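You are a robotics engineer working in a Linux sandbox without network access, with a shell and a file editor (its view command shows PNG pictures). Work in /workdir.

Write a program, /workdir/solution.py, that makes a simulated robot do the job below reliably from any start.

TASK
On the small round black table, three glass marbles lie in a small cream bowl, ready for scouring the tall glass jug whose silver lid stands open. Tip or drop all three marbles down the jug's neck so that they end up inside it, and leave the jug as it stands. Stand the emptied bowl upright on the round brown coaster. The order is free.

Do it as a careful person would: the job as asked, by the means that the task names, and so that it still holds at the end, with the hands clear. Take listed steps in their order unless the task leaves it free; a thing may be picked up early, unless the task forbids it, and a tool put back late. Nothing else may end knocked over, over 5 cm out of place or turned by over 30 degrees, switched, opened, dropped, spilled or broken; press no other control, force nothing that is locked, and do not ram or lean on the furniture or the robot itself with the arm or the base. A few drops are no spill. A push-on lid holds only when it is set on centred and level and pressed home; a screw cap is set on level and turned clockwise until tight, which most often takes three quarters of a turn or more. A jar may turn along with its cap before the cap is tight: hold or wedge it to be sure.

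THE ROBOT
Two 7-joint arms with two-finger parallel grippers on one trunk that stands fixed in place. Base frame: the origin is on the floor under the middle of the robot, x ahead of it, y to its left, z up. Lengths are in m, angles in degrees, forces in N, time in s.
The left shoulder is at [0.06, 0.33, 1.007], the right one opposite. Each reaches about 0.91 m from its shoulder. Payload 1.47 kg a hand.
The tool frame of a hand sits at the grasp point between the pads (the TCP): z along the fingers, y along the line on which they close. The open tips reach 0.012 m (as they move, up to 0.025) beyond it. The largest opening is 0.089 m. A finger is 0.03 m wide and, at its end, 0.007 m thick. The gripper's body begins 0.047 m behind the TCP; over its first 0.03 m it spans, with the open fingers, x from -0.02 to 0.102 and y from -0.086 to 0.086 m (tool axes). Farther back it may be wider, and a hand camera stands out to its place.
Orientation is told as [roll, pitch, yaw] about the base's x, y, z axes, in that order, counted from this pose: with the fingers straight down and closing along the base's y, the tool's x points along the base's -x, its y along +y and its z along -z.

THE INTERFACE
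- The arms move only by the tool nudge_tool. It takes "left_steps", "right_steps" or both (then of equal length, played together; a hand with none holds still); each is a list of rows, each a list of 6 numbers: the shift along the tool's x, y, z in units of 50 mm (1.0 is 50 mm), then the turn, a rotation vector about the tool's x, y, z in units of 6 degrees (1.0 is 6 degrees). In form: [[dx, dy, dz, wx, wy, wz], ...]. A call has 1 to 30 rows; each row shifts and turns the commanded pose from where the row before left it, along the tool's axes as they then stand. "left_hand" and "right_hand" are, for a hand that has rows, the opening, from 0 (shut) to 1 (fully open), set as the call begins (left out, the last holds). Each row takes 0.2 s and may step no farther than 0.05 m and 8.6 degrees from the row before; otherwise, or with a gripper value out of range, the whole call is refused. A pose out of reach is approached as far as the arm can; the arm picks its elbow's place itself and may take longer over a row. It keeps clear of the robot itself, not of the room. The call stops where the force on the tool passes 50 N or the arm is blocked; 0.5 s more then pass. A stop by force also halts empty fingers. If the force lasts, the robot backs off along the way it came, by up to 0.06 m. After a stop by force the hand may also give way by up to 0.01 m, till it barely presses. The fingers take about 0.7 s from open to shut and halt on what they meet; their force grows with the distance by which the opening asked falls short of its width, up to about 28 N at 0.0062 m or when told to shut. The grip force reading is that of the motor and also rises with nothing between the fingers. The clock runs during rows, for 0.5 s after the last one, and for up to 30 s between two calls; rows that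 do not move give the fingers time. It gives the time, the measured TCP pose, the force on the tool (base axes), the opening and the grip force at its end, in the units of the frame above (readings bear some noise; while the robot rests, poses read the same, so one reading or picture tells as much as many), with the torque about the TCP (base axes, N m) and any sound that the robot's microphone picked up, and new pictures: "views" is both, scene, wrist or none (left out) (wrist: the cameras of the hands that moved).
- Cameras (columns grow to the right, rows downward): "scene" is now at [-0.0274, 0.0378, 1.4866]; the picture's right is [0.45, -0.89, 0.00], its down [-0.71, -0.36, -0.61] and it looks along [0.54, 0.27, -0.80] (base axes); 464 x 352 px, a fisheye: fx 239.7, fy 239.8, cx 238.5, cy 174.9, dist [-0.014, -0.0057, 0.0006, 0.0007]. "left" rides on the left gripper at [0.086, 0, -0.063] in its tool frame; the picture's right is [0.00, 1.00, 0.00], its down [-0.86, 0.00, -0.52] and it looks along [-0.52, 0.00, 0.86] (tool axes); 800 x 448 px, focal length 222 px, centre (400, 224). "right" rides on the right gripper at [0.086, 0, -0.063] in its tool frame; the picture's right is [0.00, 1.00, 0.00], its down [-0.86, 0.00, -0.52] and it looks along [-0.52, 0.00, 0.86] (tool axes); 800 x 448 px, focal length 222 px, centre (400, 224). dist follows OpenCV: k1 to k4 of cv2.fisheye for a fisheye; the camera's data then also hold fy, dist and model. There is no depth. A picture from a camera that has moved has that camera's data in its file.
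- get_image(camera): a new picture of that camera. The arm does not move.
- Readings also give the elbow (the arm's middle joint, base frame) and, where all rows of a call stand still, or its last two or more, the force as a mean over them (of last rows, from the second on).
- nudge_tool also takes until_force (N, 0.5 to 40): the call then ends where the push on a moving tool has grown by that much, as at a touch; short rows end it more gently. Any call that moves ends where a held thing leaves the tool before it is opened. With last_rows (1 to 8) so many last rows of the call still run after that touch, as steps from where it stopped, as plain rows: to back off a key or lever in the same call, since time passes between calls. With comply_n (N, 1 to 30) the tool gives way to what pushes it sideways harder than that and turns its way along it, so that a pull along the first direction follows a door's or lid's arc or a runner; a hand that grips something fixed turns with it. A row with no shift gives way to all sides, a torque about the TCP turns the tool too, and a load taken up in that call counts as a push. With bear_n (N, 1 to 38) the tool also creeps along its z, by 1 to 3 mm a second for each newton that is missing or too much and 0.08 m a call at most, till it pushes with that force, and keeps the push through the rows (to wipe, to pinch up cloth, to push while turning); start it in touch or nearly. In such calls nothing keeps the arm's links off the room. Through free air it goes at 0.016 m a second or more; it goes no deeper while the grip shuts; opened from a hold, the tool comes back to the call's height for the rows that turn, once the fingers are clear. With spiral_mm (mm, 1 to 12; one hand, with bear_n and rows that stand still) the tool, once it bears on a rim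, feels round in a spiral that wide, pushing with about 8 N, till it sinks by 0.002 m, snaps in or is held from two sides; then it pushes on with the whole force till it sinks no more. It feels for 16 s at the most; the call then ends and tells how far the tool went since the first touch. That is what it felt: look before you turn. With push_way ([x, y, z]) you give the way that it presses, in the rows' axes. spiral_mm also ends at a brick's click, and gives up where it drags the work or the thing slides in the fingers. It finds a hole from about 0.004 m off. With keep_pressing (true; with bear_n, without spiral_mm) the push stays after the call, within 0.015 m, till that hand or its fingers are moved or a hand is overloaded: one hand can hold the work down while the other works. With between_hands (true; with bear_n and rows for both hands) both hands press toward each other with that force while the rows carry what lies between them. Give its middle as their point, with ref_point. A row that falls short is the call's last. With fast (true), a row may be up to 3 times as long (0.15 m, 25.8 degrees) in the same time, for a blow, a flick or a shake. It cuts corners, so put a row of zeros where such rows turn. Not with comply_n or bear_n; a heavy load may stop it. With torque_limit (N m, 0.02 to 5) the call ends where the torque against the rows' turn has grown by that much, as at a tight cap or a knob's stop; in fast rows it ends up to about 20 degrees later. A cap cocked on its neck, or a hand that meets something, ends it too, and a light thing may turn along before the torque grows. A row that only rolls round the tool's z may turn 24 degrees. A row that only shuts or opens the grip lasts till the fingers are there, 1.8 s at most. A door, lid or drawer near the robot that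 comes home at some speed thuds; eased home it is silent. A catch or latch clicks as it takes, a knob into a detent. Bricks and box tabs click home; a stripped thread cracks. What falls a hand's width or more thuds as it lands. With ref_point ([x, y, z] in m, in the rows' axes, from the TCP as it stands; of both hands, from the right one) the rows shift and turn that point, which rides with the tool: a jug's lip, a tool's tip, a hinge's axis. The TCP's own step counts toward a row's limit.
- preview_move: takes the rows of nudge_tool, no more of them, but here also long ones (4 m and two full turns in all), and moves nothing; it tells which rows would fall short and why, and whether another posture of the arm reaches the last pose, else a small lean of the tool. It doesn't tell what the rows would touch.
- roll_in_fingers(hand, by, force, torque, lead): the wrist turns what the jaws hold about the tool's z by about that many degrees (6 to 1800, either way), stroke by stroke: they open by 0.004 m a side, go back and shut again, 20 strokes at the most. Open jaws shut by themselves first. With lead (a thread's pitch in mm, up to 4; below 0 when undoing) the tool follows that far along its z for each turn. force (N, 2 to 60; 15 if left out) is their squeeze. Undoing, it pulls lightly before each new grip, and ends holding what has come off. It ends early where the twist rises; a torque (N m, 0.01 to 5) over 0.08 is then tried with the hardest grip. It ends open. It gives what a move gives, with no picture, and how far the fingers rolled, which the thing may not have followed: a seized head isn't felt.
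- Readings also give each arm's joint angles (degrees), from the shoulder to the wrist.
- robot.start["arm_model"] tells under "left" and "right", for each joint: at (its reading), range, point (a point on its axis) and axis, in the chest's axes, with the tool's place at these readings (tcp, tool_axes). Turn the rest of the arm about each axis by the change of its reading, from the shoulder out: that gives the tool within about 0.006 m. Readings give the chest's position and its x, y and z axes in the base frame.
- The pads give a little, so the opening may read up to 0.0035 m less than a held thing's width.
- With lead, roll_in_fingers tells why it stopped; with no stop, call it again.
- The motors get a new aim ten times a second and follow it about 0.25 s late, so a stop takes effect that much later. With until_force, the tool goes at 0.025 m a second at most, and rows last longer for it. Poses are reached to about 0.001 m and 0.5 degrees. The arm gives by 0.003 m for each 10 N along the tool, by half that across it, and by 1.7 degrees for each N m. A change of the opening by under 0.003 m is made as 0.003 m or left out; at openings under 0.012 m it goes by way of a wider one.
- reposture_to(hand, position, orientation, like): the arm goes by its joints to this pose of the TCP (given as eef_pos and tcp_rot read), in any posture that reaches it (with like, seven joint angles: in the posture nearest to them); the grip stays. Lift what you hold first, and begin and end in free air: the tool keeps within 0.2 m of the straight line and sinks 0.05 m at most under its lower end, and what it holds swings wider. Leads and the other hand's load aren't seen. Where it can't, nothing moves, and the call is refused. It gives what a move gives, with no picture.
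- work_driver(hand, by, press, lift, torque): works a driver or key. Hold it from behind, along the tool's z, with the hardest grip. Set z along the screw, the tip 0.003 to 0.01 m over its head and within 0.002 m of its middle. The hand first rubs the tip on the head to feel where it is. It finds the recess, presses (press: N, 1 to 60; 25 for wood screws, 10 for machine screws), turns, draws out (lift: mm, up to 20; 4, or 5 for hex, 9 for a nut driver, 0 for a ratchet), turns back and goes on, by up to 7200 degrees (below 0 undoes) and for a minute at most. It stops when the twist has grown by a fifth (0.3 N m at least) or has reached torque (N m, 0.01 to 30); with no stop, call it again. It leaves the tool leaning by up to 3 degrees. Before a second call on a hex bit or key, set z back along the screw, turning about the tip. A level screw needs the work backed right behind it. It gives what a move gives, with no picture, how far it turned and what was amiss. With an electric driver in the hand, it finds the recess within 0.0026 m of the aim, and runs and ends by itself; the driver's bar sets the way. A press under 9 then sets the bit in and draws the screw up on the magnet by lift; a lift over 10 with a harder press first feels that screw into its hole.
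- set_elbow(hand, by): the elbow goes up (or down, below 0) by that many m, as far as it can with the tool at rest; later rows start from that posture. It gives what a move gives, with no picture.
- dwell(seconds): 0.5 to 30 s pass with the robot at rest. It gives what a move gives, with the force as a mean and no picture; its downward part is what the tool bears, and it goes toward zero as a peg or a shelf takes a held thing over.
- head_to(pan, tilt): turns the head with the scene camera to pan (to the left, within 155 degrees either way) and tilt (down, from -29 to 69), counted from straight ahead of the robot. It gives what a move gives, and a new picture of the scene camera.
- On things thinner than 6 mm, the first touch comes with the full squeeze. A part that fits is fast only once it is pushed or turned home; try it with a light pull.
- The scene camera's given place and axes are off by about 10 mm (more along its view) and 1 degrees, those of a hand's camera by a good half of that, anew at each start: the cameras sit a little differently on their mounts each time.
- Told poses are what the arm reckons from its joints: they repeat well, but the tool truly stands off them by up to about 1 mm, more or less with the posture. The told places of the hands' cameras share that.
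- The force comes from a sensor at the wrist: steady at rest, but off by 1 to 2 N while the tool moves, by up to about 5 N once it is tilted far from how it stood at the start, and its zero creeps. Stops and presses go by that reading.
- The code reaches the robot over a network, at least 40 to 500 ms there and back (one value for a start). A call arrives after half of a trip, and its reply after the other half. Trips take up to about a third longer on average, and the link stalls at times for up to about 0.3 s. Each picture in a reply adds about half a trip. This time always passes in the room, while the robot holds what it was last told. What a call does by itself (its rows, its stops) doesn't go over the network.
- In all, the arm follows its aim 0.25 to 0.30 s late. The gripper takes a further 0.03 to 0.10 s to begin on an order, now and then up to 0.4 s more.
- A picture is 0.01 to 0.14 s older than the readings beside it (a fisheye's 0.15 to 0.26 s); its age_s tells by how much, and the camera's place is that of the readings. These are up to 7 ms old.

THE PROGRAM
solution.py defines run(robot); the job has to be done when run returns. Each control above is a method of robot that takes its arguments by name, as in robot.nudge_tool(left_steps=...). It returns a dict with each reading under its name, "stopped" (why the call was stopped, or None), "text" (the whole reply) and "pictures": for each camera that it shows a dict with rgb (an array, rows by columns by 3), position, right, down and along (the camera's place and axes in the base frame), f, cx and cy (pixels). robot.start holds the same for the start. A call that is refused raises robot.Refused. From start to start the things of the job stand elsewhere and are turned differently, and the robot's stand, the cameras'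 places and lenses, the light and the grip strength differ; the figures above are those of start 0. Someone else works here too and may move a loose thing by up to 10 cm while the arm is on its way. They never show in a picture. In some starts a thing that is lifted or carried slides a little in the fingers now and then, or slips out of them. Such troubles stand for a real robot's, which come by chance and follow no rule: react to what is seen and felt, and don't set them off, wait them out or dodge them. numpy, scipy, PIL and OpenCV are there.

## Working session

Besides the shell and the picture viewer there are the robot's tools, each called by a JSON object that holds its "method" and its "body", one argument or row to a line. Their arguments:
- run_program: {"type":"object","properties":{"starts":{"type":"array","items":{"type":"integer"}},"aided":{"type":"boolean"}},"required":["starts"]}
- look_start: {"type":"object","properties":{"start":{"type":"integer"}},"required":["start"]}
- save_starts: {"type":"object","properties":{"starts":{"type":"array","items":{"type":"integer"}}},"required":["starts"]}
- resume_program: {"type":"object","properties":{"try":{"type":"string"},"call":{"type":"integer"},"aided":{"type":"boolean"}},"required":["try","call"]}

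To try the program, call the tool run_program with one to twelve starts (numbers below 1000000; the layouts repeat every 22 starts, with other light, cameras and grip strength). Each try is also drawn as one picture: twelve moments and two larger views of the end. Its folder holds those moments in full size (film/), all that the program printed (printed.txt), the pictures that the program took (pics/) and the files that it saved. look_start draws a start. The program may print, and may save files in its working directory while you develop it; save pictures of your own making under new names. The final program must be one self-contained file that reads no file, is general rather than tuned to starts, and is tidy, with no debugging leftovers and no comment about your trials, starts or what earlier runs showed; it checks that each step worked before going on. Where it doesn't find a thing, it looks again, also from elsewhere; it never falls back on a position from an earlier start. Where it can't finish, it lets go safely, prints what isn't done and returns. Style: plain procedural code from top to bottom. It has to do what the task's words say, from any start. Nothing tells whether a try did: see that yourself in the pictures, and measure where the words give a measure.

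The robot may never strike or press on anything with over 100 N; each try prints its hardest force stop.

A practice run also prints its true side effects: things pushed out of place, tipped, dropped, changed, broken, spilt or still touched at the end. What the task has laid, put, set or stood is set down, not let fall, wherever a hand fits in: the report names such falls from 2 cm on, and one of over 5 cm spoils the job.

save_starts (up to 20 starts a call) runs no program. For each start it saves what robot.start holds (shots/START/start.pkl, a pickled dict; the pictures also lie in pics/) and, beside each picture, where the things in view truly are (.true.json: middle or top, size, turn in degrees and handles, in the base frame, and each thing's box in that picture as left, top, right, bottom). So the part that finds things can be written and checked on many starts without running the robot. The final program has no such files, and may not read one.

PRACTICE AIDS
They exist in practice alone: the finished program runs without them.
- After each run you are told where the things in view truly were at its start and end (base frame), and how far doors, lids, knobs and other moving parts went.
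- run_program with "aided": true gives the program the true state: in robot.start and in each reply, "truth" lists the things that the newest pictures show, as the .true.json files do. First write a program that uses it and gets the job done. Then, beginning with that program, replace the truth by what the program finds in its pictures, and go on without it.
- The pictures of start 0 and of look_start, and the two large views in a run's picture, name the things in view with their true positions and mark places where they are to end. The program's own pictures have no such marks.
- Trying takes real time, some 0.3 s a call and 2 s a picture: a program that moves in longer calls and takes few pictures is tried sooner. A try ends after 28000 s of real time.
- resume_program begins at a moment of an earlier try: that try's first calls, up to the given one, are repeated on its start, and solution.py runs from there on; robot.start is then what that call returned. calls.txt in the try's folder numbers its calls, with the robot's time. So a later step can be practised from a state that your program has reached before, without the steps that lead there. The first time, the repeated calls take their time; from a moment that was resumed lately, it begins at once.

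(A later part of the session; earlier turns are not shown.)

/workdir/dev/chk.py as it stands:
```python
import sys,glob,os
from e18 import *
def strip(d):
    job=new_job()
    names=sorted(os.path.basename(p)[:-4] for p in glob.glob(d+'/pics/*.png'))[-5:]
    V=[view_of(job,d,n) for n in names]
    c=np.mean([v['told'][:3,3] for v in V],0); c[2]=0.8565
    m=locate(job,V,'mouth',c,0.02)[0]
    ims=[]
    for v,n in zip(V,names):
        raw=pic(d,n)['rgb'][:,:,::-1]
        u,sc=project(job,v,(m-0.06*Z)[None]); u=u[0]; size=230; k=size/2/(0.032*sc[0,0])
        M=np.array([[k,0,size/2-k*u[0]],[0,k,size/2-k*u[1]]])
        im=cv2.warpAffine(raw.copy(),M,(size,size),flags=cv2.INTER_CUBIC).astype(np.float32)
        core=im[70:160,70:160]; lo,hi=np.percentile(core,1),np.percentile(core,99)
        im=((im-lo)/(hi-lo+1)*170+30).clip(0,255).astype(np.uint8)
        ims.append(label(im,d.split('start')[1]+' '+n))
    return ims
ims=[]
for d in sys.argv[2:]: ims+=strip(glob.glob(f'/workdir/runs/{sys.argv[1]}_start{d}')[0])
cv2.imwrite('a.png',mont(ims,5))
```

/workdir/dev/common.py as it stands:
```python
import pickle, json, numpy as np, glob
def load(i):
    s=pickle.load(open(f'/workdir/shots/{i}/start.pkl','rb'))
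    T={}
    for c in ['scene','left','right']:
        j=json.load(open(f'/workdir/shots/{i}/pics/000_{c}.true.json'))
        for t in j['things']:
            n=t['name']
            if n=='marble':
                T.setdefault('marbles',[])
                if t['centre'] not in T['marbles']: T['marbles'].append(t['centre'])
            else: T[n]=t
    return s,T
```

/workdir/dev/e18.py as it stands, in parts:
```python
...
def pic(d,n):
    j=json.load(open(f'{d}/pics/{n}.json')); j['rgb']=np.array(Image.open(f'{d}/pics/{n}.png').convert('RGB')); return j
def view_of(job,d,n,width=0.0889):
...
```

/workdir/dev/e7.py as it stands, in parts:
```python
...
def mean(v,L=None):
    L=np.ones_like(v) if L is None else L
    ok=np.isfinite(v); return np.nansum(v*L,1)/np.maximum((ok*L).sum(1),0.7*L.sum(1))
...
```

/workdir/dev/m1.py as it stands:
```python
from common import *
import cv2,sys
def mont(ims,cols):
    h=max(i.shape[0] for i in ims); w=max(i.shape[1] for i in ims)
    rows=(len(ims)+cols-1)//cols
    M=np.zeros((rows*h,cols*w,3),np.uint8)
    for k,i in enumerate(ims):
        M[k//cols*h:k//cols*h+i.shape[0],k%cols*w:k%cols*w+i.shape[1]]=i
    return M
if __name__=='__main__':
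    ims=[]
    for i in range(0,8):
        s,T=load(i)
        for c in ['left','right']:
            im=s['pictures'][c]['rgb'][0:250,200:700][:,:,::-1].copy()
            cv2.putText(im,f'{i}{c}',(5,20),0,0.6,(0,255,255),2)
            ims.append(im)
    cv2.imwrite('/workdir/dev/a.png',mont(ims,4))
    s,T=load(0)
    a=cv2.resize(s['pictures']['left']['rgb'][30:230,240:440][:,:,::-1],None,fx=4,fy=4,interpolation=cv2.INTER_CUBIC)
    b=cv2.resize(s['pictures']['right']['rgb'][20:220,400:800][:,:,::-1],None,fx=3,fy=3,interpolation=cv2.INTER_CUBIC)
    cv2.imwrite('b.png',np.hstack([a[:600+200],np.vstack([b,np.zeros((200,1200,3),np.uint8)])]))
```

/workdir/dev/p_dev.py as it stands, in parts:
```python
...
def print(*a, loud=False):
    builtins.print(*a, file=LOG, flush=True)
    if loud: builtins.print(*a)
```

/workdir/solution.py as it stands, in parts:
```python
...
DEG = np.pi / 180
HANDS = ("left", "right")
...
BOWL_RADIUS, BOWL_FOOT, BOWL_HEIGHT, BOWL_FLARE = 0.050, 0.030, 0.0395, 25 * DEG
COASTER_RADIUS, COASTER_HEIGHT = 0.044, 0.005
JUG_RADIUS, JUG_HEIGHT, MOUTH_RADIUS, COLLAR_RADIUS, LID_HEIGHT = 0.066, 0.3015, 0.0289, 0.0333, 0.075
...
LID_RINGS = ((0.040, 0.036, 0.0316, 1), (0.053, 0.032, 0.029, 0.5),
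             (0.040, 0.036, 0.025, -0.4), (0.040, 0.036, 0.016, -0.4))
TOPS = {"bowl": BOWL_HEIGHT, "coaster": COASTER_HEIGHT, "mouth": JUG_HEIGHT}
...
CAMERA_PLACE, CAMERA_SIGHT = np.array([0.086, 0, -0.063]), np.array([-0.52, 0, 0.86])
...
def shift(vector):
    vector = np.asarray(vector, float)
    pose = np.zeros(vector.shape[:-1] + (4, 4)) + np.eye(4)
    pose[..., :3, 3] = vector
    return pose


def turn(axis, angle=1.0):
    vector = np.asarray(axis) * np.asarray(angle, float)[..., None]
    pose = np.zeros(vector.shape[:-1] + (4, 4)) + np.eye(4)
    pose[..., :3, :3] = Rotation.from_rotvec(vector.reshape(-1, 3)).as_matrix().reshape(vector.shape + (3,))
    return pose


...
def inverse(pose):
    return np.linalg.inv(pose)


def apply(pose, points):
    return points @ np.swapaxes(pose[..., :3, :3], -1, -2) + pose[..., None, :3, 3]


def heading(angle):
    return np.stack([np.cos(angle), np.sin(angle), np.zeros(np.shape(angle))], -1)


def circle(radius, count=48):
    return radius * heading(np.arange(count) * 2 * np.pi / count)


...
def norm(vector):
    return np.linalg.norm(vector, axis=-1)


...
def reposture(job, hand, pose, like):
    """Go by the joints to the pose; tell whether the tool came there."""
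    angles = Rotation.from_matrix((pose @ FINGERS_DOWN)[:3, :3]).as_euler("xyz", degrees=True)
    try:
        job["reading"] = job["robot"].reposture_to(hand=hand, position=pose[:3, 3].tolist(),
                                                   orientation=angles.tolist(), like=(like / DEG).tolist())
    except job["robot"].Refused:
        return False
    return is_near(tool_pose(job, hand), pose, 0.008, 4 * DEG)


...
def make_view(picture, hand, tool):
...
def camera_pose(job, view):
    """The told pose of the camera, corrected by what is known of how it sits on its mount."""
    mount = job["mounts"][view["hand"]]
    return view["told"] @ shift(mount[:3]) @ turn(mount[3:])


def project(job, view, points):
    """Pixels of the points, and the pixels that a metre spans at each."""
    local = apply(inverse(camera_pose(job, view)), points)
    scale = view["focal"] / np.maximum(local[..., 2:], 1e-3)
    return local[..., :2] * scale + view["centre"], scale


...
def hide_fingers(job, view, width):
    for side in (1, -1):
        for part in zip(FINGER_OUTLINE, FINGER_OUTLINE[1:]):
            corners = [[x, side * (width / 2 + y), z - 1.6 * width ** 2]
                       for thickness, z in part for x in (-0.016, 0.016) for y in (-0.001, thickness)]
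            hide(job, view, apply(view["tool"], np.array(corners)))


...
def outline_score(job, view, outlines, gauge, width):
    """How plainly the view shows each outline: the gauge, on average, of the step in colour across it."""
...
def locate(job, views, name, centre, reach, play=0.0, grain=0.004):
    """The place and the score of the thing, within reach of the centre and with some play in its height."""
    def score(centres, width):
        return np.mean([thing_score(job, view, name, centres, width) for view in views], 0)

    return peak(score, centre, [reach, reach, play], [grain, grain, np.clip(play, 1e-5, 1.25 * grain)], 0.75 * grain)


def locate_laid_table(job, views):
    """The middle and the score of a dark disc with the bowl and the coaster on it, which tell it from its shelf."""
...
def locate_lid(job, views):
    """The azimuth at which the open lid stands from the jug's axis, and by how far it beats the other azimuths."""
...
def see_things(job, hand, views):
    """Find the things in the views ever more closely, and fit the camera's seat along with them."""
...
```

View /workdir/dev/a.png

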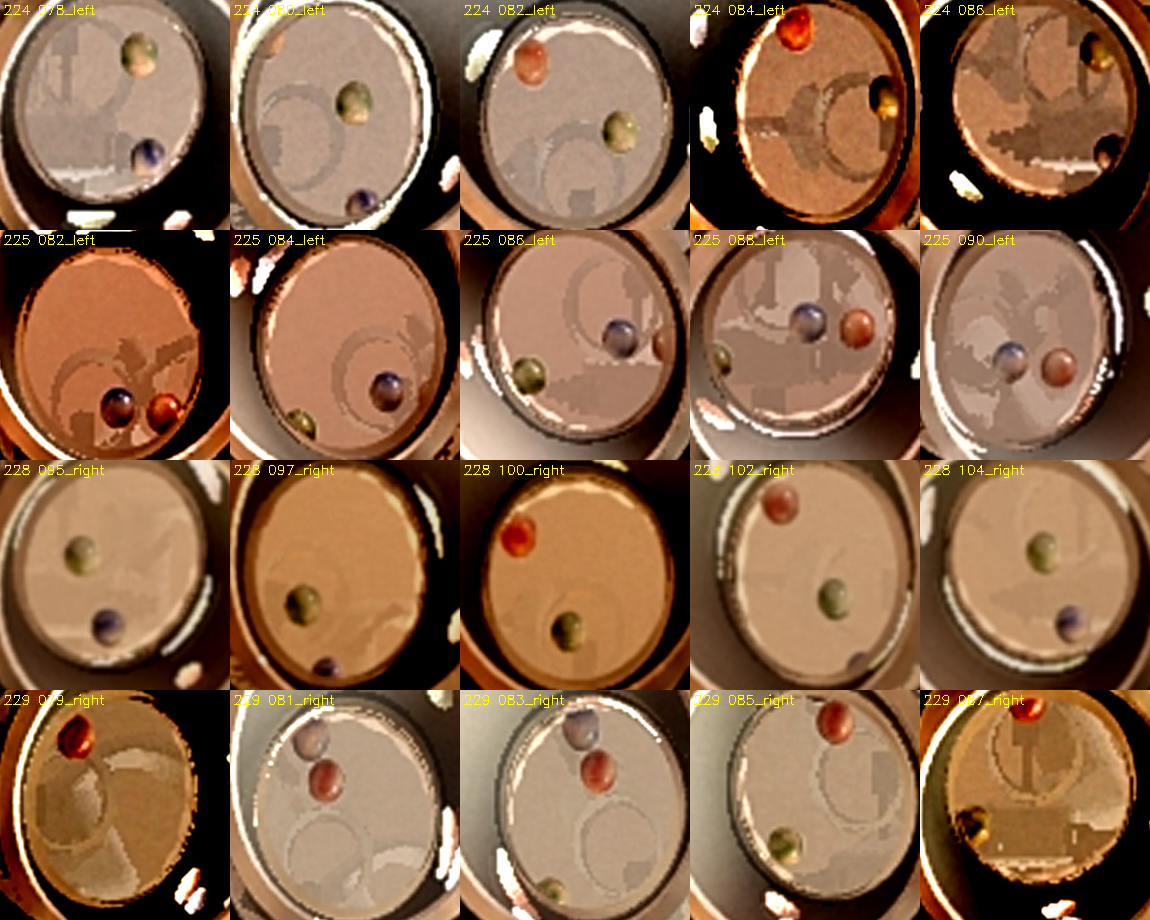

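{"method": "run_program", "body": {
  "starts": [231,232,233,234,235,236,237,238,239,240,241]
}}

```text
start 231: the program ran to its end; ended at 126 s after 72 calls; force stops 0; side effects: none; picture: runs/022_start231/film.png
truly, at the start (base frame, m): marble middle [0.495, 0.078, 0.57], turned 137.0 degrees; claret jug middle [0.478, -0.099, 0.705], turned -40.0 degrees; marble middle [0.502, 0.052, 0.57], turned 137.0 degrees; marble middle [0.521, 0.073, 0.57], turned 137.0 degrees; small cream bowl middle [0.506, 0.068, 0.576], turned 137.0 degrees; leather coaster middle [0.333, -0.001, 0.558], turned -50.0 degrees; claret jug lid middle [0.506, -0.123, 0.891], turned to 100.0 degrees (shut 0.0, open 100.0)
truly, at the end (base frame, m): marble middle [0.463, -0.059, 0.573], turned -67.0 degrees; claret jug middle [0.478, -0.099, 0.705], turned -40.0 degrees; marble middle [0.429, -0.101, 0.573], turned -67.0 degrees; marble middle [0.482, -0.043, 0.573], turned -120.0 degrees; small cream bowl middle [0.338, -0.005, 0.582], turned 91.0 degrees; leather coaster middle [0.333, -0.001, 0.558], turned -50.0 degrees; claret jug lid middle [0.506, -0.123, 0.891], turned to 100.0 degrees (shut 0.0, open 100.0)
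truly, parts that move: claret jug lid turns from 0 (shut) to 100 (open) degrees: 100 at the start, 100 to 100 on the way, 100 at the end
Done: the marbles are in the jug and the bowl stands on the coaster.

start 232: the program ran to its end; ended at 128 s after 72 calls; force stops 0; side effects: none; picture: runs/022_start232/film.png
truly, at the start (base frame, m): marble middle [0.474, -0.098, 0.57], turned -50.0 degrees; claret jug middle [0.439, 0.107, 0.705], turned -61.0 degrees; marble middle [0.47, -0.072, 0.57], turned -50.0 degrees; marble middle [0.448, -0.09, 0.57], turned -50.0 degrees; small cream bowl middle [0.464, -0.087, 0.576], turned -50.0 degrees; leather coaster middle [0.585, -0.027, 0.558], turned -76.0 degrees; claret jug lid middle [0.458, 0.074, 0.891], turned to 100.0 degrees (shut 0.0, open 100.0)
truly, at the end (base frame, m): marble middle [0.443, 0.166, 0.573], turned 97.0 degrees; claret jug middle [0.439, 0.107, 0.705], turned -61.0 degrees; small cream bowl middle [0.586, -0.027, 0.582], turned -13.0 degrees; leather coaster middle [0.585, -0.027, 0.558], turned -76.0 degrees; claret jug lid middle [0.458, 0.075, 0.891], turned to 100.0 degrees (shut 0.0, open 100.0)
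truly, parts that move: claret jug lid turns from 0 (shut) to 100 (open) degrees: 100 at the start, 100 to 100 on the way, 100 at the end
Done: the marbles are in the jug and the bowl stands on the coaster.

start 233: the program ran to its end; ended at 122 s after 72 calls; force stops 0; side effects: none; picture: runs/022_start233/film.png
truly, at the start (base frame, m): marble middle [0.473, -0.057, 0.57], turned -49.0 degrees; claret jug middle [0.518, 0.144, 0.705], turned -1.0 degrees; marble middle [0.468, -0.031, 0.57], turned -49.0 degrees; marble middle [0.447, -0.049, 0.57], turned -49.0 degrees; small cream bowl middle [0.463, -0.046, 0.576], turned -49.0 degrees; leather coaster middle [0.638, 0.007, 0.558], turned -144.0 degrees; claret jug lid middle [0.555, 0.143, 0.891], turned to 100.0 degrees (shut 0.0, open 100.0)
truly, at the end (base frame, m): marble middle [0.533, 0.132, 0.573], turned 75.0 degrees; claret jug middle [0.518, 0.144, 0.705], turned -1.0 degrees; marble middle [0.479, 0.176, 0.573], turned 159.0 degrees; marble middle [0.464, 0.123, 0.573], turned 87.0 degrees; small cream bowl middle [0.644, 0.003, 0.582], turned -47.0 degrees; leather coaster middle [0.638, 0.007, 0.558], turned -144.0 degrees; claret jug lid middle [0.555, 0.143, 0.891], turned to 100.0 degrees (shut 0.0, open 100.0)
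truly, parts that move: claret jug lid turns from 0 (shut) to 100 (open) degrees: 100 at the start, 100 to 100 on the way, 100 at the end
Done: the marbles are in the jug and the bowl stands on the coaster.

start 234: the program ran to its end; ended at 133 s after 72 calls; force stops 0; side effects: none; picture: runs/022_start234/film.png
truly, at the start (base frame, m): marble middle [0.504, 0.066, 0.57], turned 132.0 degrees; claret jug middle [0.463, -0.129, 0.705], turned -141.0 degrees; marble middle [0.509, 0.04, 0.57], turned 132.0 degrees; marble middle [0.53, 0.058, 0.57], turned 132.0 degrees; small cream bowl middle [0.514, 0.055, 0.576], turned 132.0 degrees; leather coaster middle [0.388, 0.025, 0.558], turned 118.0 degrees; claret jug lid middle [0.434, -0.152, 0.891], turned to 100.0 degrees (shut 0.0, open 100.0)
truly, at the end (base frame, m): marble middle [0.427, -0.136, 0.573], turned -159.0 degrees; claret jug middle [0.463, -0.129, 0.705], turned -141.0 degrees; marble middle [0.482, -0.099, 0.573], turned -45.0 degrees; marble middle [0.523, -0.112, 0.573], turned 97.0 degrees; small cream bowl middle [0.389, 0.025, 0.582], turned 131.0 degrees; leather coaster middle [0.388, 0.025, 0.558], turned 118.0 degrees; claret jug lid middle [0.434, -0.153, 0.891], turned to 100.0 degrees (shut 0.0, open 100.0)
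truly, parts that move: claret jug lid turns from 0 (shut) to 100 (open) degrees: 100 at the start, 100 to 100 on the way, 100 at the end
Done: the marbles are in the jug and the bowl stands on the coaster.

start 235: the program ran to its end; ended at 115 s after 72 calls; force stops 0; side effects: none; picture: runs/022_start235/film.png
truly, at the start (base frame, m): marble middle [0.49, -0.221, 0.57], turned -48.0 degrees; claret jug middle [0.467, -0.009, 0.705], turned -55.0 degrees; marble middle [0.485, -0.194, 0.57], turned -48.0 degrees; marble middle [0.464, -0.213, 0.57], turned -48.0 degrees; small cream bowl middle [0.48, -0.21, 0.576], turned -48.0 degrees; leather coaster middle [0.619, -0.105, 0.558], turned 160.0 degrees; claret jug lid middle [0.488, -0.04, 0.891], turned to 100.0 degrees (shut 0.0, open 100.0)
truly, at the end (base frame, m): marble middle [0.43, -0.039, 0.573], turned 21.0 degrees; claret jug middle [0.467, -0.009, 0.705], turned -55.0 degrees; marble middle [0.45, 0.042, 0.573], turned 58.0 degrees; marble middle [0.469, 0.005, 0.573], turned -76.0 degrees; small cream bowl middle [0.621, -0.108, 0.582], turned -64.0 degrees; leather coaster middle [0.619, -0.105, 0.558], turned 160.0 degrees; claret jug lid middle [0.488, -0.04, 0.891], turned to 100.0 degrees (shut 0.0, open 100.0)
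truly, parts that move: claret jug lid turns from 0 (shut) to 100 (open) degrees: 100 at the start, 100 to 100 on the way, 100 at the end
Done: the marbles are in the jug and the bowl stands on the coaster.

start 236: the program ran to its end; ended at 124 s after 72 calls; force stops 0; side effects: none; picture: runs/022_start236/film.png
truly, at the start (base frame, m): marble middle [0.403, -0.07, 0.57], turned -45.0 degrees; claret jug middle [0.385, 0.134, 0.705], turned 134.0 degrees; marble middle [0.397, -0.044, 0.57], turned -45.0 degrees; marble middle [0.377, -0.063, 0.57], turned -45.0 degrees; small cream bowl middle [0.393, -0.059, 0.576], turned -45.0 degrees; leather coaster middle [0.544, -0.034, 0.558], turned 59.0 degrees; claret jug lid middle [0.359, 0.161, 0.891], turned to 100.0 degrees (shut 0.0, open 100.0)
truly, at the end (base frame, m): marble middle [0.362, 0.109, 0.573], turned 26.0 degrees; claret jug middle [0.385, 0.134, 0.705], turned 134.0 degrees; marble middle [0.393, 0.101, 0.573], turned -66.0 degrees; small cream bowl middle [0.547, -0.033, 0.582], turned -64.0 degrees; leather coaster middle [0.544, -0.034, 0.558], turned 59.0 degrees; claret jug lid middle [0.359, 0.161, 0.891], turned to 100.0 degrees (shut 0.0, open 100.0)
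truly, parts that move: claret jug lid turns from 0 (shut) to 100 (open) degrees: 100 at the start, 100 to 100 on the way, 100 at the end
Done: the marbles are in the jug and the bowl stands on the coaster.

start 237: the program ran to its end; ended at 116 s after 72 calls; force stops 0; side effects: none; picture: runs/022_start237/film.png
truly, at the start (base frame, m): marble middle [0.465, -0.165, 0.57], turned -45.0 degrees; claret jug middle [0.494, 0.038, 0.705], turned -21.0 degrees; marble middle [0.459, -0.138, 0.57], turned -45.0 degrees; marble middle [0.439, -0.158, 0.57], turned -45.0 degrees; small cream bowl middle [0.455, -0.154, 0.576], turned -45.0 degrees; leather coaster middle [0.623, -0.075, 0.558], turned 40.0 degrees; claret jug lid middle [0.529, 0.025, 0.891], turned to 100.0 degrees (shut 0.0, open 100.0)
truly, at the end (base frame, m): marble middle [0.515, 0.004, 0.573], turned 25.0 degrees; claret jug middle [0.494, 0.038, 0.705], turned -21.0 degrees; marble middle [0.483, 0.038, 0.573], turned 159.0 degrees; marble middle [0.449, 0.027, 0.573], turned 128.0 degrees; small cream bowl middle [0.625, -0.077, 0.582], turned -61.0 degrees; leather coaster middle [0.623, -0.075, 0.558], turned 40.0 degrees; claret jug lid middle [0.529, 0.025, 0.891], turned to 100.0 degrees (shut 0.0, open 100.0)
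truly, parts that move: claret jug lid turns from 0 (shut) to 100 (open) degrees: 100 at the start, 100 to 100 on the way, 100 at the end
Done: the marbles are in the jug and the bowl stands on the coaster.

start 238: the program ran to its end; ended at 133 s after 72 calls; force stops 0; side effects: none; picture: runs/022_start238/film.png
truly, at the start (base frame, m): marble middle [0.4, -0.037, 0.57], turned -43.0 degrees; claret jug middle [0.441, 0.18, 0.705], turned -38.0 degrees; marble middle [0.393, -0.012, 0.57], turned -43.0 degrees; marble middle [0.374, -0.032, 0.57], turned -43.0 degrees; small cream bowl middle [0.389, -0.027, 0.576], turned -43.0 degrees; leather coaster middle [0.552, 0.066, 0.558], turned -37.0 degrees; claret jug lid middle [0.47, 0.157, 0.891], turned to 100.0 degrees (shut 0.0, open 100.0)
truly, at the end (base frame, m): marble middle [0.435, 0.233, 0.573], turned -145.0 degrees; claret jug middle [0.441, 0.18, 0.705], turned -38.0 degrees; marble middle [0.447, 0.212, 0.573], turned -9.0 degrees; small cream bowl middle [0.552, 0.065, 0.582], turned -43.0 degrees; leather coaster middle [0.552, 0.066, 0.558], turned -37.0 degrees; claret jug lid middle [0.47, 0.157, 0.891], turned to 100.0 degrees (shut 0.0, open 100.0)
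truly, parts that move: claret jug lid turns from 0 (shut) to 100 (open) degrees: 100 at the start, 100 to 100 on the way, 100 at the end
Done: the marbles are in the jug and the bowl stands on the coaster.

start 239: the program ran to its end; ended at 179 s after 108 calls; force stops 0; side effects: none; picture: runs/022_start239/film.png
truly, at the start (base frame, m): marble middle [0.457, -0.048, 0.57], turned -48.0 degrees; claret jug middle [0.421, 0.159, 0.705], turned 17.0 degrees; marble middle [0.452, -0.021, 0.57], turned -48.0 degrees; marble middle [0.432, -0.04, 0.57], turned -48.0 degrees; small cream bowl middle [0.447, -0.037, 0.576], turned -48.0 degrees; leather coaster middle [0.565, 0.0, 0.558], turned 52.0 degrees; claret jug lid middle [0.457, 0.17, 0.891], turned to 100.0 degrees (shut 0.0, open 100.0)
truly, at the end (base frame, m): marble middle [0.37, 0.122, 0.573], turned -149.0 degrees; claret jug middle [0.421, 0.159, 0.705], turned 17.0 degrees; marble middle [0.387, 0.109, 0.573], turned 33.0 degrees; marble middle [0.441, 0.141, 0.573], turned -50.0 degrees; small cream bowl middle [0.566, -0.001, 0.582], turned -47.0 degrees; leather coaster middle [0.565, 0.0, 0.558], turned 52.0 degrees; claret jug lid middle [0.457, 0.17, 0.891], turned to 100.0 degrees (shut 0.0, open 100.0)
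truly, parts that move: claret jug lid turns from 0 (shut) to 100 (open) degrees: 100 at the start, 100 to 100 on the way, 100 at the end
Setback: the jug's lid wasn't seen clearly.
Setback: the jug's lid wasn't seen clearly.
Done: the marbles are in the jug and the bowl stands on the coaster.

start 240: the program ran to its end; ended at 109 s after 72 calls; force stops 0; side effects: none; picture: runs/022_start240/film.png
truly, at the start (base frame, m): marble middle [0.462, -0.021, 0.57], turned -51.0 degrees; claret jug middle [0.41, 0.189, 0.705], turned 36.0 degrees; marble middle [0.459, 0.006, 0.57], turned -51.0 degrees; marble middle [0.437, -0.012, 0.57], turned -51.0 degrees; small cream bowl middle [0.453, -0.009, 0.576], turned -51.0 degrees; leather coaster middle [0.59, 0.132, 0.558], turned -65.0 degrees; claret jug lid middle [0.44, 0.211, 0.891], turned to 100.0 degrees (shut 0.0, open 100.0)
truly, at the end (base frame, m): marble middle [0.404, 0.137, 0.573], turned 109.0 degrees; claret jug middle [0.41, 0.189, 0.705], turned 36.0 degrees; marble middle [0.425, 0.16, 0.573], turned 135.0 degrees; marble middle [0.388, 0.187, 0.573], turned -176.0 degrees; small cream bowl middle [0.591, 0.131, 0.582], turned -36.0 degrees; leather coaster middle [0.59, 0.132, 0.558], turned -65.0 degrees; claret jug lid middle [0.44, 0.211, 0.891], turned to 100.0 degrees (shut 0.0, open 100.0)
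truly, parts that move: claret jug lid turns from 0 (shut) to 100 (open) degrees: 100 at the start, 100 to 100 on the way, 100 at the end
Done: the marbles are in the jug and the bowl stands on the coaster.

start 241: the program ran to its end; ended at 141 s after 72 calls; force stops 0; side effects: none; picture: runs/022_start241/film.png
truly, at the start (base frame, m): marble middle [0.482, -0.065, 0.57], turned -85.0 degrees; claret jug middle [0.626, 0.102, 0.705], turned 5.0 degrees; marble middle [0.494, -0.041, 0.57], turned -85.0 degrees; marble middle [0.466, -0.043, 0.57], turned -85.0 degrees; small cream bowl middle [0.481, -0.05, 0.576], turned -85.0 degrees; leather coaster middle [0.631, -0.052, 0.558], turned 67.0 degrees; claret jug lid middle [0.663, 0.105, 0.891], turned to 100.0 degrees (shut 0.0, open 100.0)
truly, at the end (base frame, m): marble middle [0.567, 0.097, 0.573], turned 172.0 degrees; claret jug middle [0.626, 0.102, 0.705], turned 5.0 degrees; marble middle [0.595, 0.112, 0.573], turned 174.0 degrees; small cream bowl middle [0.632, -0.055, 0.582], turned -106.0 degrees; leather coaster middle [0.631, -0.052, 0.558], turned 67.0 degrees; claret jug lid middle [0.663, 0.105, 0.891], turned to 100.0 degrees (shut 0.0, open 100.0)
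truly, parts that move: claret jug lid turns from 0 (shut) to 100 (open) degrees: 100 at the start, 100 to 100 on the way, 100 at the end
Done: the marbles are in the jug and the bowl stands on the coaster.
```

```bash
cd /workdir/dev; python chk.py 022 232 236 238 241; ls ../runs/022_start239/pics/*.png | xargs -n1 basename | tr '\n' ' '; head -50 ../runs/022_start239/calls.txt | cut -c1-150
```

```text
000_left.png 000_right.png 000_scene.png 003_left.png 004_right.png 009_left.png 012_left.png 014_left.png 017_left.png 019_left.png 026_left.png 028_left.png 030_left.png 033_left.png 035_left.png 038_left.png 045_left.png 047_left.png 049_left.png 052_left.png 054_left.png 056_left.png 059_left.png 062_left.png 064_left.png 072_left.png 076_left.png 078_left.png 083_left.png 087_left.png 089_left.png 092_left.png 103_left.png 105_left.png 107_left.png 109_left.png 112_left.png 114_left.png 116_left.png 117_left.png 121_left.png 123_left.png 125_left.png 127_left.png 129_left.png 1 0.8 s nudge_tool
2 1.8 s nudge_tool
3 2.0 s get_image
4 2.4 s get_image
5 11.4 s reposture_to
6 13.0 s nudge_tool
7 14.5 s reposture_to
8 14.8 s get_image
9 16.6 s reposture_to
10 16.8 s get_image
11 19.0 s reposture_to
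12 19.2 s get_image
13 23.0 s reposture_to
14 23.2 s get_image
15 25.4 s reposture_to
16 25.6 s get_image
17 29.1 s nudge_tool
18 30.0 s reposture_to
19 31.6 s nudge_tool
20 36.8 s reposture_to
21 37.0 s get_image
22 38.9 s reposture_to
23 39.1 s get_image
24 41.3 s reposture_to
25 41.5 s get_image
26 44.6 s reposture_to
27 44.9 s get_image
28 47.1 s reposture_to
29 47.4 s get_image
30 50.3 s reposture_to
31 50.5 s get_image
32 55.3 s nudge_tool
33 56.2 s reposture_to
34 57.8 s nudge_tool
35 63.0 s reposture_to
36 63.2 s get_image
37 65.1 s reposture_to
38 65.3 s get_image
39 67.6 s reposture_to
40 67.9 s get_image
41 71.0 s reposture_to
42 71.2 s get_image
43 73.5 s reposture_to
44 73.7 s get_image
45 75.9 s reposture_to
46 76.2 s get_image
47 78.3 s reposture_to
48 78.5 s get_image
49 85.5 s reposture_to
50 85.7 s get_image
```

View /workdir/dev/a.png

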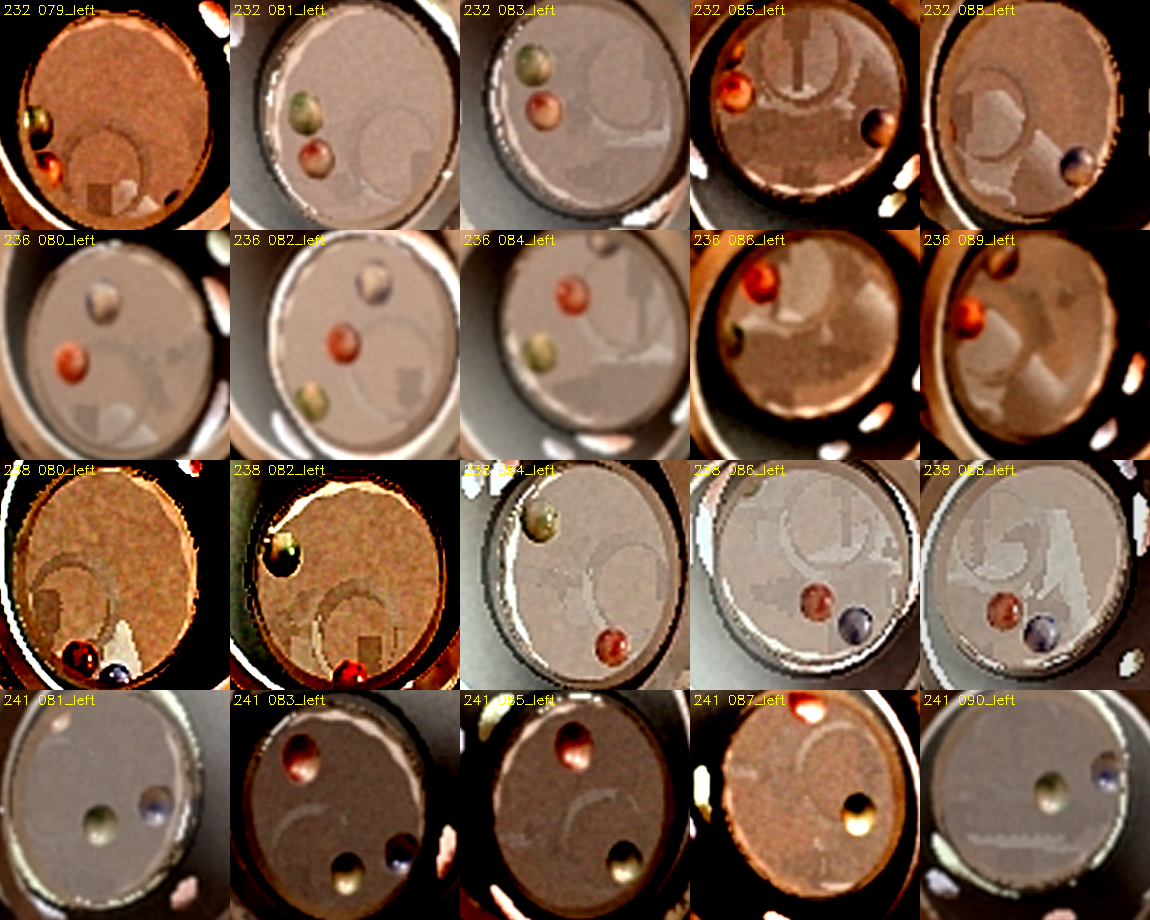

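```bash
cd /workdir/dev; cat > e23.py <<'E'
import sys,glob,os,json,numpy as np,cv2
from PIL import Image
sys.path.insert(0,'/workdir')
from solution import *
from m1 import mont
def pic(d,n):
    j=json.load(open(f'{d}/pics/{n}.json')); j['rgb']=np.array(Image.open(f'{d}/pics/{n}.png').convert('RGB')); return j
def view_of(job,d,n,width=0.0889):
    p=pic(d,n); hand=n.split('_')[1]
    told=shift(p['position']); told[:3,:3]=np.column_stack([p['right'],p['down'],p['along']])
    cam=shift(CAMERA_PLACE); s=CAMERA_SIGHT/norm(CAMERA_SIGHT); cam[:3,:3]=np.column_stack([Y,np.cross(s,Y),s])
    v=make_view(p,hand,told@inverse(cam)); hide_fingers(job,v,width); v['rgb']=p['rgb']; return v
def crop(job,view,c,half,size=300,marks=()):
    u,sc=project(job,view,np.array([c],float)); u=u[0]; k=size/2/(half*sc[0,0])
    M=np.array([[k,0,size/2-k*u[0]],[0,k,size/2-k*u[1]]])
    im=cv2.warpAffine(view['rgb'][:,:,::-1].copy(),M,(size,size),flags=cv2.INTER_CUBIC)
    for P,col in marks:
        for p in (project(job,view,P)[0]-u)*k+size/2:
            if np.all(abs(p)<5000): cv2.circle(im,tuple(np.round(p).astype(int)),1,col,-1)
    return im
def label(im,t): cv2.putText(im,t,(3,14),0,0.45,(0,255,255),1); return im
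def names_of(d): return [n for n in sorted(os.path.basename(p)[:-4] for p in glob.glob(d+'/pics/*.png')) if not n.startswith('000')]
def begin(d):
    job={'mounts':{h:np.zeros(6) for h in HANDS},'emptied':False}
    N=names_of(d)
    middle,score=locate_laid_table(job,[view_of(job,d,n) for n in N[:2]])
    job.update(middle=middle,table=middle[2]); job.update({n:middle+h*Z for n,h in TOPS.items()})
    return job,N[2:]
def resurvey(job,d,N):
    V=[view_of(job,d,n) for n in N]
    middle,score=locate(job,V,'table',job['middle'],0.1,0.05,0.02)
    job.update(middle=middle,table=middle[2],sightings=[])
    see_things(job,V[0]['hand'],V)
    return V
if __name__=='__main__':
    d='/workdir/runs/022_start239'
    job,N=begin(d); ims=[]
    true=np.array([0.421,0.159,0.8565])-0.0135*heading(17*DEG)
    for a,b in((0,5),(5,11),(11,18)):
        V=resurvey(job,d,N[a:b]); lid,margin=locate_lid(job,V)
        print('mouth err',((job['mouth']-true)*1000).round(1),'mount',(job['mounts']['left']*1000).round(1),'lid',lid/DEG,margin)
        angles=np.arange(240)*1.5*DEG; jugs=shift(job['mouth'])@turn(Z,angles); S=0
        for out,up,r,w in LID_RINGS:
            rings=apply(jugs@shift([out,0,up])@turn(Y,100*DEG),circle(r))
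            S=S+w*np.array([outline_score(job,v,rings,any_edge,0.001) for v in V])
        print(S.mean(0).reshape(24,10).max(1).round(2)); print(np.argmax(S,1)*1.5)
        if a<11:
            ring=lambda ang:apply(shift(job['mouth'])@turn(Z,ang)@shift([.04,0,.036])@turn(Y,100*DEG),circle(.0316))
            ims+=[label(crop(job,v,job['mouth']+0.02*Z,0.09,240,[(ring(17*DEG),(0,255,0))]),n) for v,n in list(zip(V,N[a:b]))[:5]]
    cv2.imwrite('a.png',mont(ims,5))
E
python e23.py
```

```text
mouth err [-1.7  2.  -9.7] mount [-9.6  5.3  8.4  1.7 -2.6 -1.7] lid 14.999999999999998 0.8782274719659854
[0.18 0.19 0.11 0.08 0.11 0.12 0.12 0.11 0.13 0.13 0.16 0.13 0.1  0.07
 0.13 0.13 0.08 0.06 0.07 0.11 0.1  0.06 0.07 0.06]
[ 16.5 219.  226.5 123.   33. ]
mouth err [-0.1  0.8 -0.1] mount [-5.1  9.2 14.7  7.7 -8.8 -4.9] lid 16.5 3.6034853978932606
[0.27 0.33 0.09 0.12 0.13 0.11 0.11 0.1  0.09 0.1  0.14 0.1  0.09 0.07
 0.08 0.13 0.14 0.11 0.15 0.18 0.16 0.13 0.1  0.11]
[ 16.5  60.   16.5  16.5 138.   16.5]
mouth err [ 0.   0.5 -0.3] mount [-4.7  9.6 15.7  8.9 -9.5 -5.1] lid 16.5 4.132656284855364
[0.26 0.32 0.09 0.1  0.11 0.08 0.07 0.09 0.08 0.08 0.11 0.1  0.09 0.08
 0.07 0.12 0.12 0.12 0.13 0.15 0.14 0.14 0.13 0.11]
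[ 18.  160.5  16.5  16.5 135.   18.   18. ]
```

View /workdir/dev/a.png

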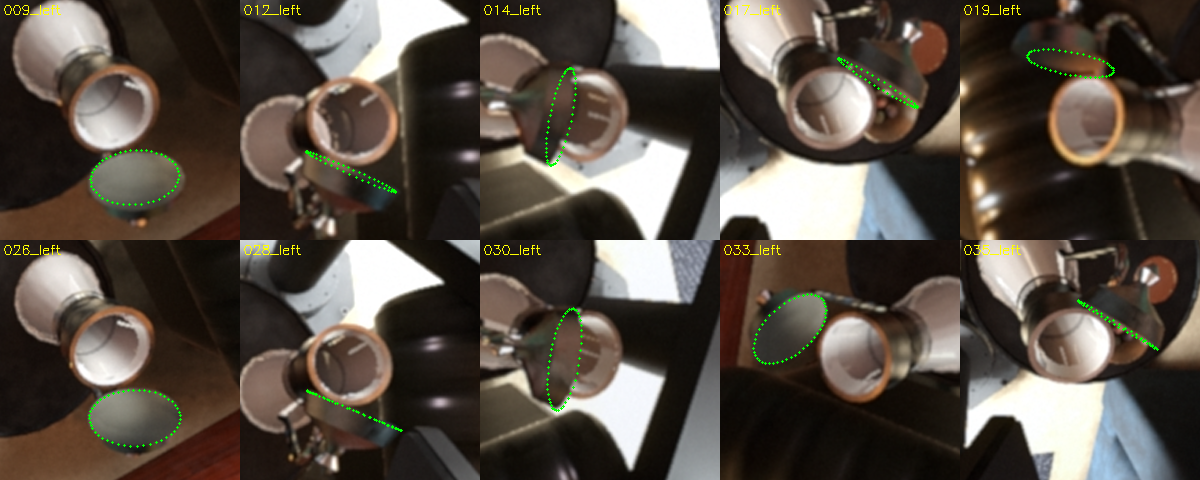

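```bash
cd /workdir/dev; cat ../runs/022_start239/pics/009_left.json; echo; cat > e24.py <<'E'
from e23 import *
import solution as S
d='/workdir/runs/022_start239'
job,N=begin(d)
T={'mouth':np.array([0.421,0.159,0.8565])-0.0135*heading(17*DEG),'bowl':np.array([.447,-.037,.5945]),'coaster':np.array([.565,0,.56])}
good={'mounts':{'left':np.array([-4.7,9.6,15.7,8.9,-9.5,-5.1])/1000}}
old=S.calibrate
def cal(job,hand,sg):
    r=old(job,hand,sg)
    out=[]
    for told,name,seen in sg:
        loc=apply(inverse(camera_pose(good,{'hand':'left','told':told})),T[name][None])[0]
        out.append('%s%.1f'%(name[0],1000*norm(loc[:2]*seen[2]/loc[2]-seen[:2])))
    print(' '.join(out),'| agreed',''.join(n[0] for n in r),'table %.4f'%job['table'],(job['mounts'][hand]*1000).round(1))
    return r
S.calibrate=cal
print(job['middle'])
for a,b in((0,5),(5,11),(11,18)):
    V=resurvey(job,d,N[a:b]); print(job['middle'].round(3),locate_lid(job,V)); 
    if a==0:
        ims=[]
        for name,r in (('bowl',BOWL_RADIUS),('coaster',COASTER_RADIUS),('mouth',COLLAR_RADIUS)):
            ims+=[label(crop(good,v,T[name],0.075,230,[(T[name]+circle(r),(0,255,0))]),n) for v,n in zip(V,N)]
        cv2.imwrite('a.png',mont(ims,5))
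E
python e24.py
```

```text
{"position": [0.3092, 0.0759, 1.1311], "right": [-0.0012, 1.0, 0.0028], "down": [0.8555, -0.0005, 0.5177], "along": [0.5177, 0.003, -0.8555], "f": 222.1, "cx": 400.0, "cy": 224.0, "age_s": 0.027}
[0.464 0.076 0.55 ]
b0.1 b0.3 b0.5 b1.3 c1.8 c0.5 c1.6 c3.9 c1.3 | agreed bbbbcccc table 0.5379 [-7.5  3.3  2.8 -1.7 -6.3 -0.5]
b0.1 b0.3 b0.5 b1.3 c1.8 c0.5 c1.6 c3.9 c1.3 m2.9 m6.8 m11.0 m5.9 m3.2 | agreed bbbbccccmmm table 0.5380 [-8.2  4.6  2.7  0.5 -5.1 -0.5]
b0.4 b0.3 b0.4 b0.9 c1.2 c0.6 c1.0 c16.0 c1.1 m0.4 m1.0 m2.1 m1.0 m2.7 | agreed bbbbccccmmmm table 0.5447 [-9.5  4.   7.8 -0.5 -2.8 -1.4]
b0.5 b0.5 b0.4 b1.2 c1.2 c0.6 c1.0 c11.3 c1.2 m0.7 m0.9 m2.1 m1.0 m2.6 | agreed bbbbccccmmmm table 0.5453 [-9.6  5.3  8.4  1.7 -2.6 -1.7]
[0.476 0.072 0.574] (np.float64(0.2617993877991494), np.float64(0.8782274719659854))
b0.7 b0.2 b0.1 b0.9 b0.5 c1.2 c1.0 c0.8 c1.2 c1.9 c0.6 | agreed bbbbbcccccc table 0.5399 [-6.6  3.1  2.1 -2.8 -7.  -2.3]
b0.7 b0.2 b0.1 b0.9 b0.5 c1.2 c1.0 c0.8 c1.2 c1.9 c0.6 m5.1 m7.9 m82.7 m16.5 m5.3 m4.4 | agreed bbbbbccccccmm table 0.5390 [-7.9  4.3  1.9 -0.5 -5.1 -2.5]
b0.5 b0.2 b0.6 b0.9 b0.5 c0.6 c0.9 c0.7 c0.5 c0.9 c0.2 m0.3 m3.5 m0.9 m0.9 m0.8 m2.7 | agreed bbbbbccccccmmm table 0.5482 [-9.   5.7  9.3  1.9 -2.7 -3.2]
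b0.6 b0.1 b0.7 b0.8 b0.5 c0.7 c0.8 c0.7 c0.9 c0.7 c0.2 m0.2 m1.3 m0.9 m0.8 m0.8 m2.6 | agreed bbbbbccccccmmmmmm table 0.5549 [-5.1  9.2 14.7  7.7 -8.8 -4.9]
[0.478 0.067 0.565] (np.float64(0.2879793265790644), np.float64(3.6034853978932606))
b0.8 b0.4 b0.4 b1.1 b0.5 b0.2 c1.4 c0.1 c0.8 c0.6 c5.3 c1.4 c1.6 | agreed bbbbbbcccccc table 0.5392 [-7.3  4.1  2.8 -0.9 -5.4 -2.8]
b0.8 b0.4 b0.4 b1.1 b0.5 b0.2 c1.4 c0.1 c0.8 c0.6 c5.3 c1.4 c1.6 m4.9 m57.6 m84.0 m14.1 m5.4 m4.5 m15.3 | agreed bbbbbbccccccmmm table 0.5351 [-8.6  3.3 -0.7 -2.  -3.4 -2.6]
b0.3 b0.7 b0.0 b0.6 b0.5 b0.5 c0.4 c0.2 c0.7 c0.5 c6.6 c0.9 c1.2 m0.5 m1.0 m0.7 m0.8 m0.9 m2.6 m1.7 | agreed bbbbbbccccccmmmmmmm table 0.5551 [-4.8  9.4 16.2  8.5 -9.3 -5.1]
b0.3 b0.7 b0.1 b0.6 b0.4 b0.5 c0.4 c0.2 c0.5 c0.5 c6.6 c0.9 c1.1 m0.5 m2.0 m0.9 m0.7 m0.9 m2.6 m1.4 | agreed bbbbbbccccccmmmmmmm table 0.5547 [-4.7  9.6 15.7  8.9 -9.5 -5.1]
[0.48  0.064 0.558] (np.float64(0.2879793265790644), np.float64(4.132656284855364))
```

View /workdir/dev/a.png

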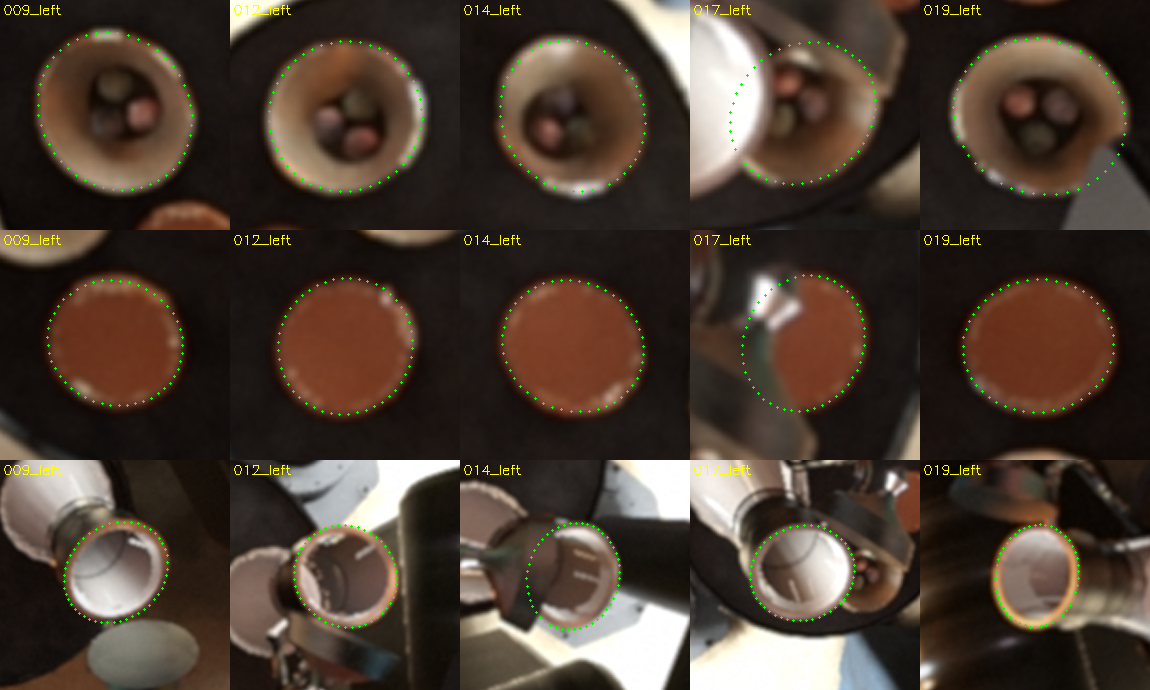

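```bash
cd /workdir/dev; cat build.sh; cat common.py; nproc; ls ../runs | cut -c1-3 | uniq -c | tr '\n' ' '; ls ../shots | tr '\n' ' '
```

```text
cd /workdir/dev
if [ "$1" = fault ]; then cat p_head.py p_dev.py p_fault.py p_move.py p_see.py p_survey.py p_main.py | sed 's/tilt=np.array(\[0, 36\])/tilt=np.array(job.get("tilts", [0, 36]))/' > ../solution.py
elif [ "$1" = final ]; then cat p_head.py p_move.py p_see.py p_survey.py p_main.py | grep -v '#DEV$' | sed 's/, loud=True//' > ../solution.py
else cat p_head.py p_dev.py p_move.py p_see.py p_survey.py p_main.py | grep -v '^ *fault(' > ../solution.py; fi
python -c "import ast;ast.parse(open('/workdir/solution.py').read())"
import pickle, json, numpy as np, glob
def load(i):
    s=pickle.load(open(f'/workdir/shots/{i}/start.pkl','rb'))
    T={}
    for c in ['scene','left','right']:
        j=json.load(open(f'/workdir/shots/{i}/pics/000_{c}.true.json'))
        for t in j['things']:
            n=t['name']
            if n=='marble':
                T.setdefault('marbles',[])
                if t['centre'] not in T['marbles']: T['marbles'].append(t['centre'])
            else: T[n]=t
    return s,T
2
      1 003       1 004      12 005      12 006      10 007       2 008      12 009      10 010      12 011      12 012      11 013      12 020      11 021      11 022 0 1 10 1000 1001 1002 1003 1004 1005 1006 1007 1008 1009 1010 1011 1012 1013 1014 1015 1016 1017 1018 1019 1020 1021 1022 1023 1024 1025 1026 1027 1028 1029 1030 1031 1032 1033 1034 1035 1036 1037 1038 1039 1040 1041 1042 1043 1044 1045 1046 1047 1048 1049 1050 1051 1052 1053 1054 1055 1056 1057 1058 1059 1060 1061 1062 1063 1064 1065 1066 1067 1068 1069 1070 1071 1072 1073 1074 1075 1076 1077 1078 1079 1080 1081 1082 1083 1084 1085 1086 1087 1088 1089 1090 1091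 1092 1093 1094 1095 1096 1097 1098 1099 11 12 13 14 141 15 16 17 18 19 2 20 21 22 23 24 25 26 27 28 29 3 30 31 32 33 34 35 36 37 38 39 4 5 6 7 8 9 
```

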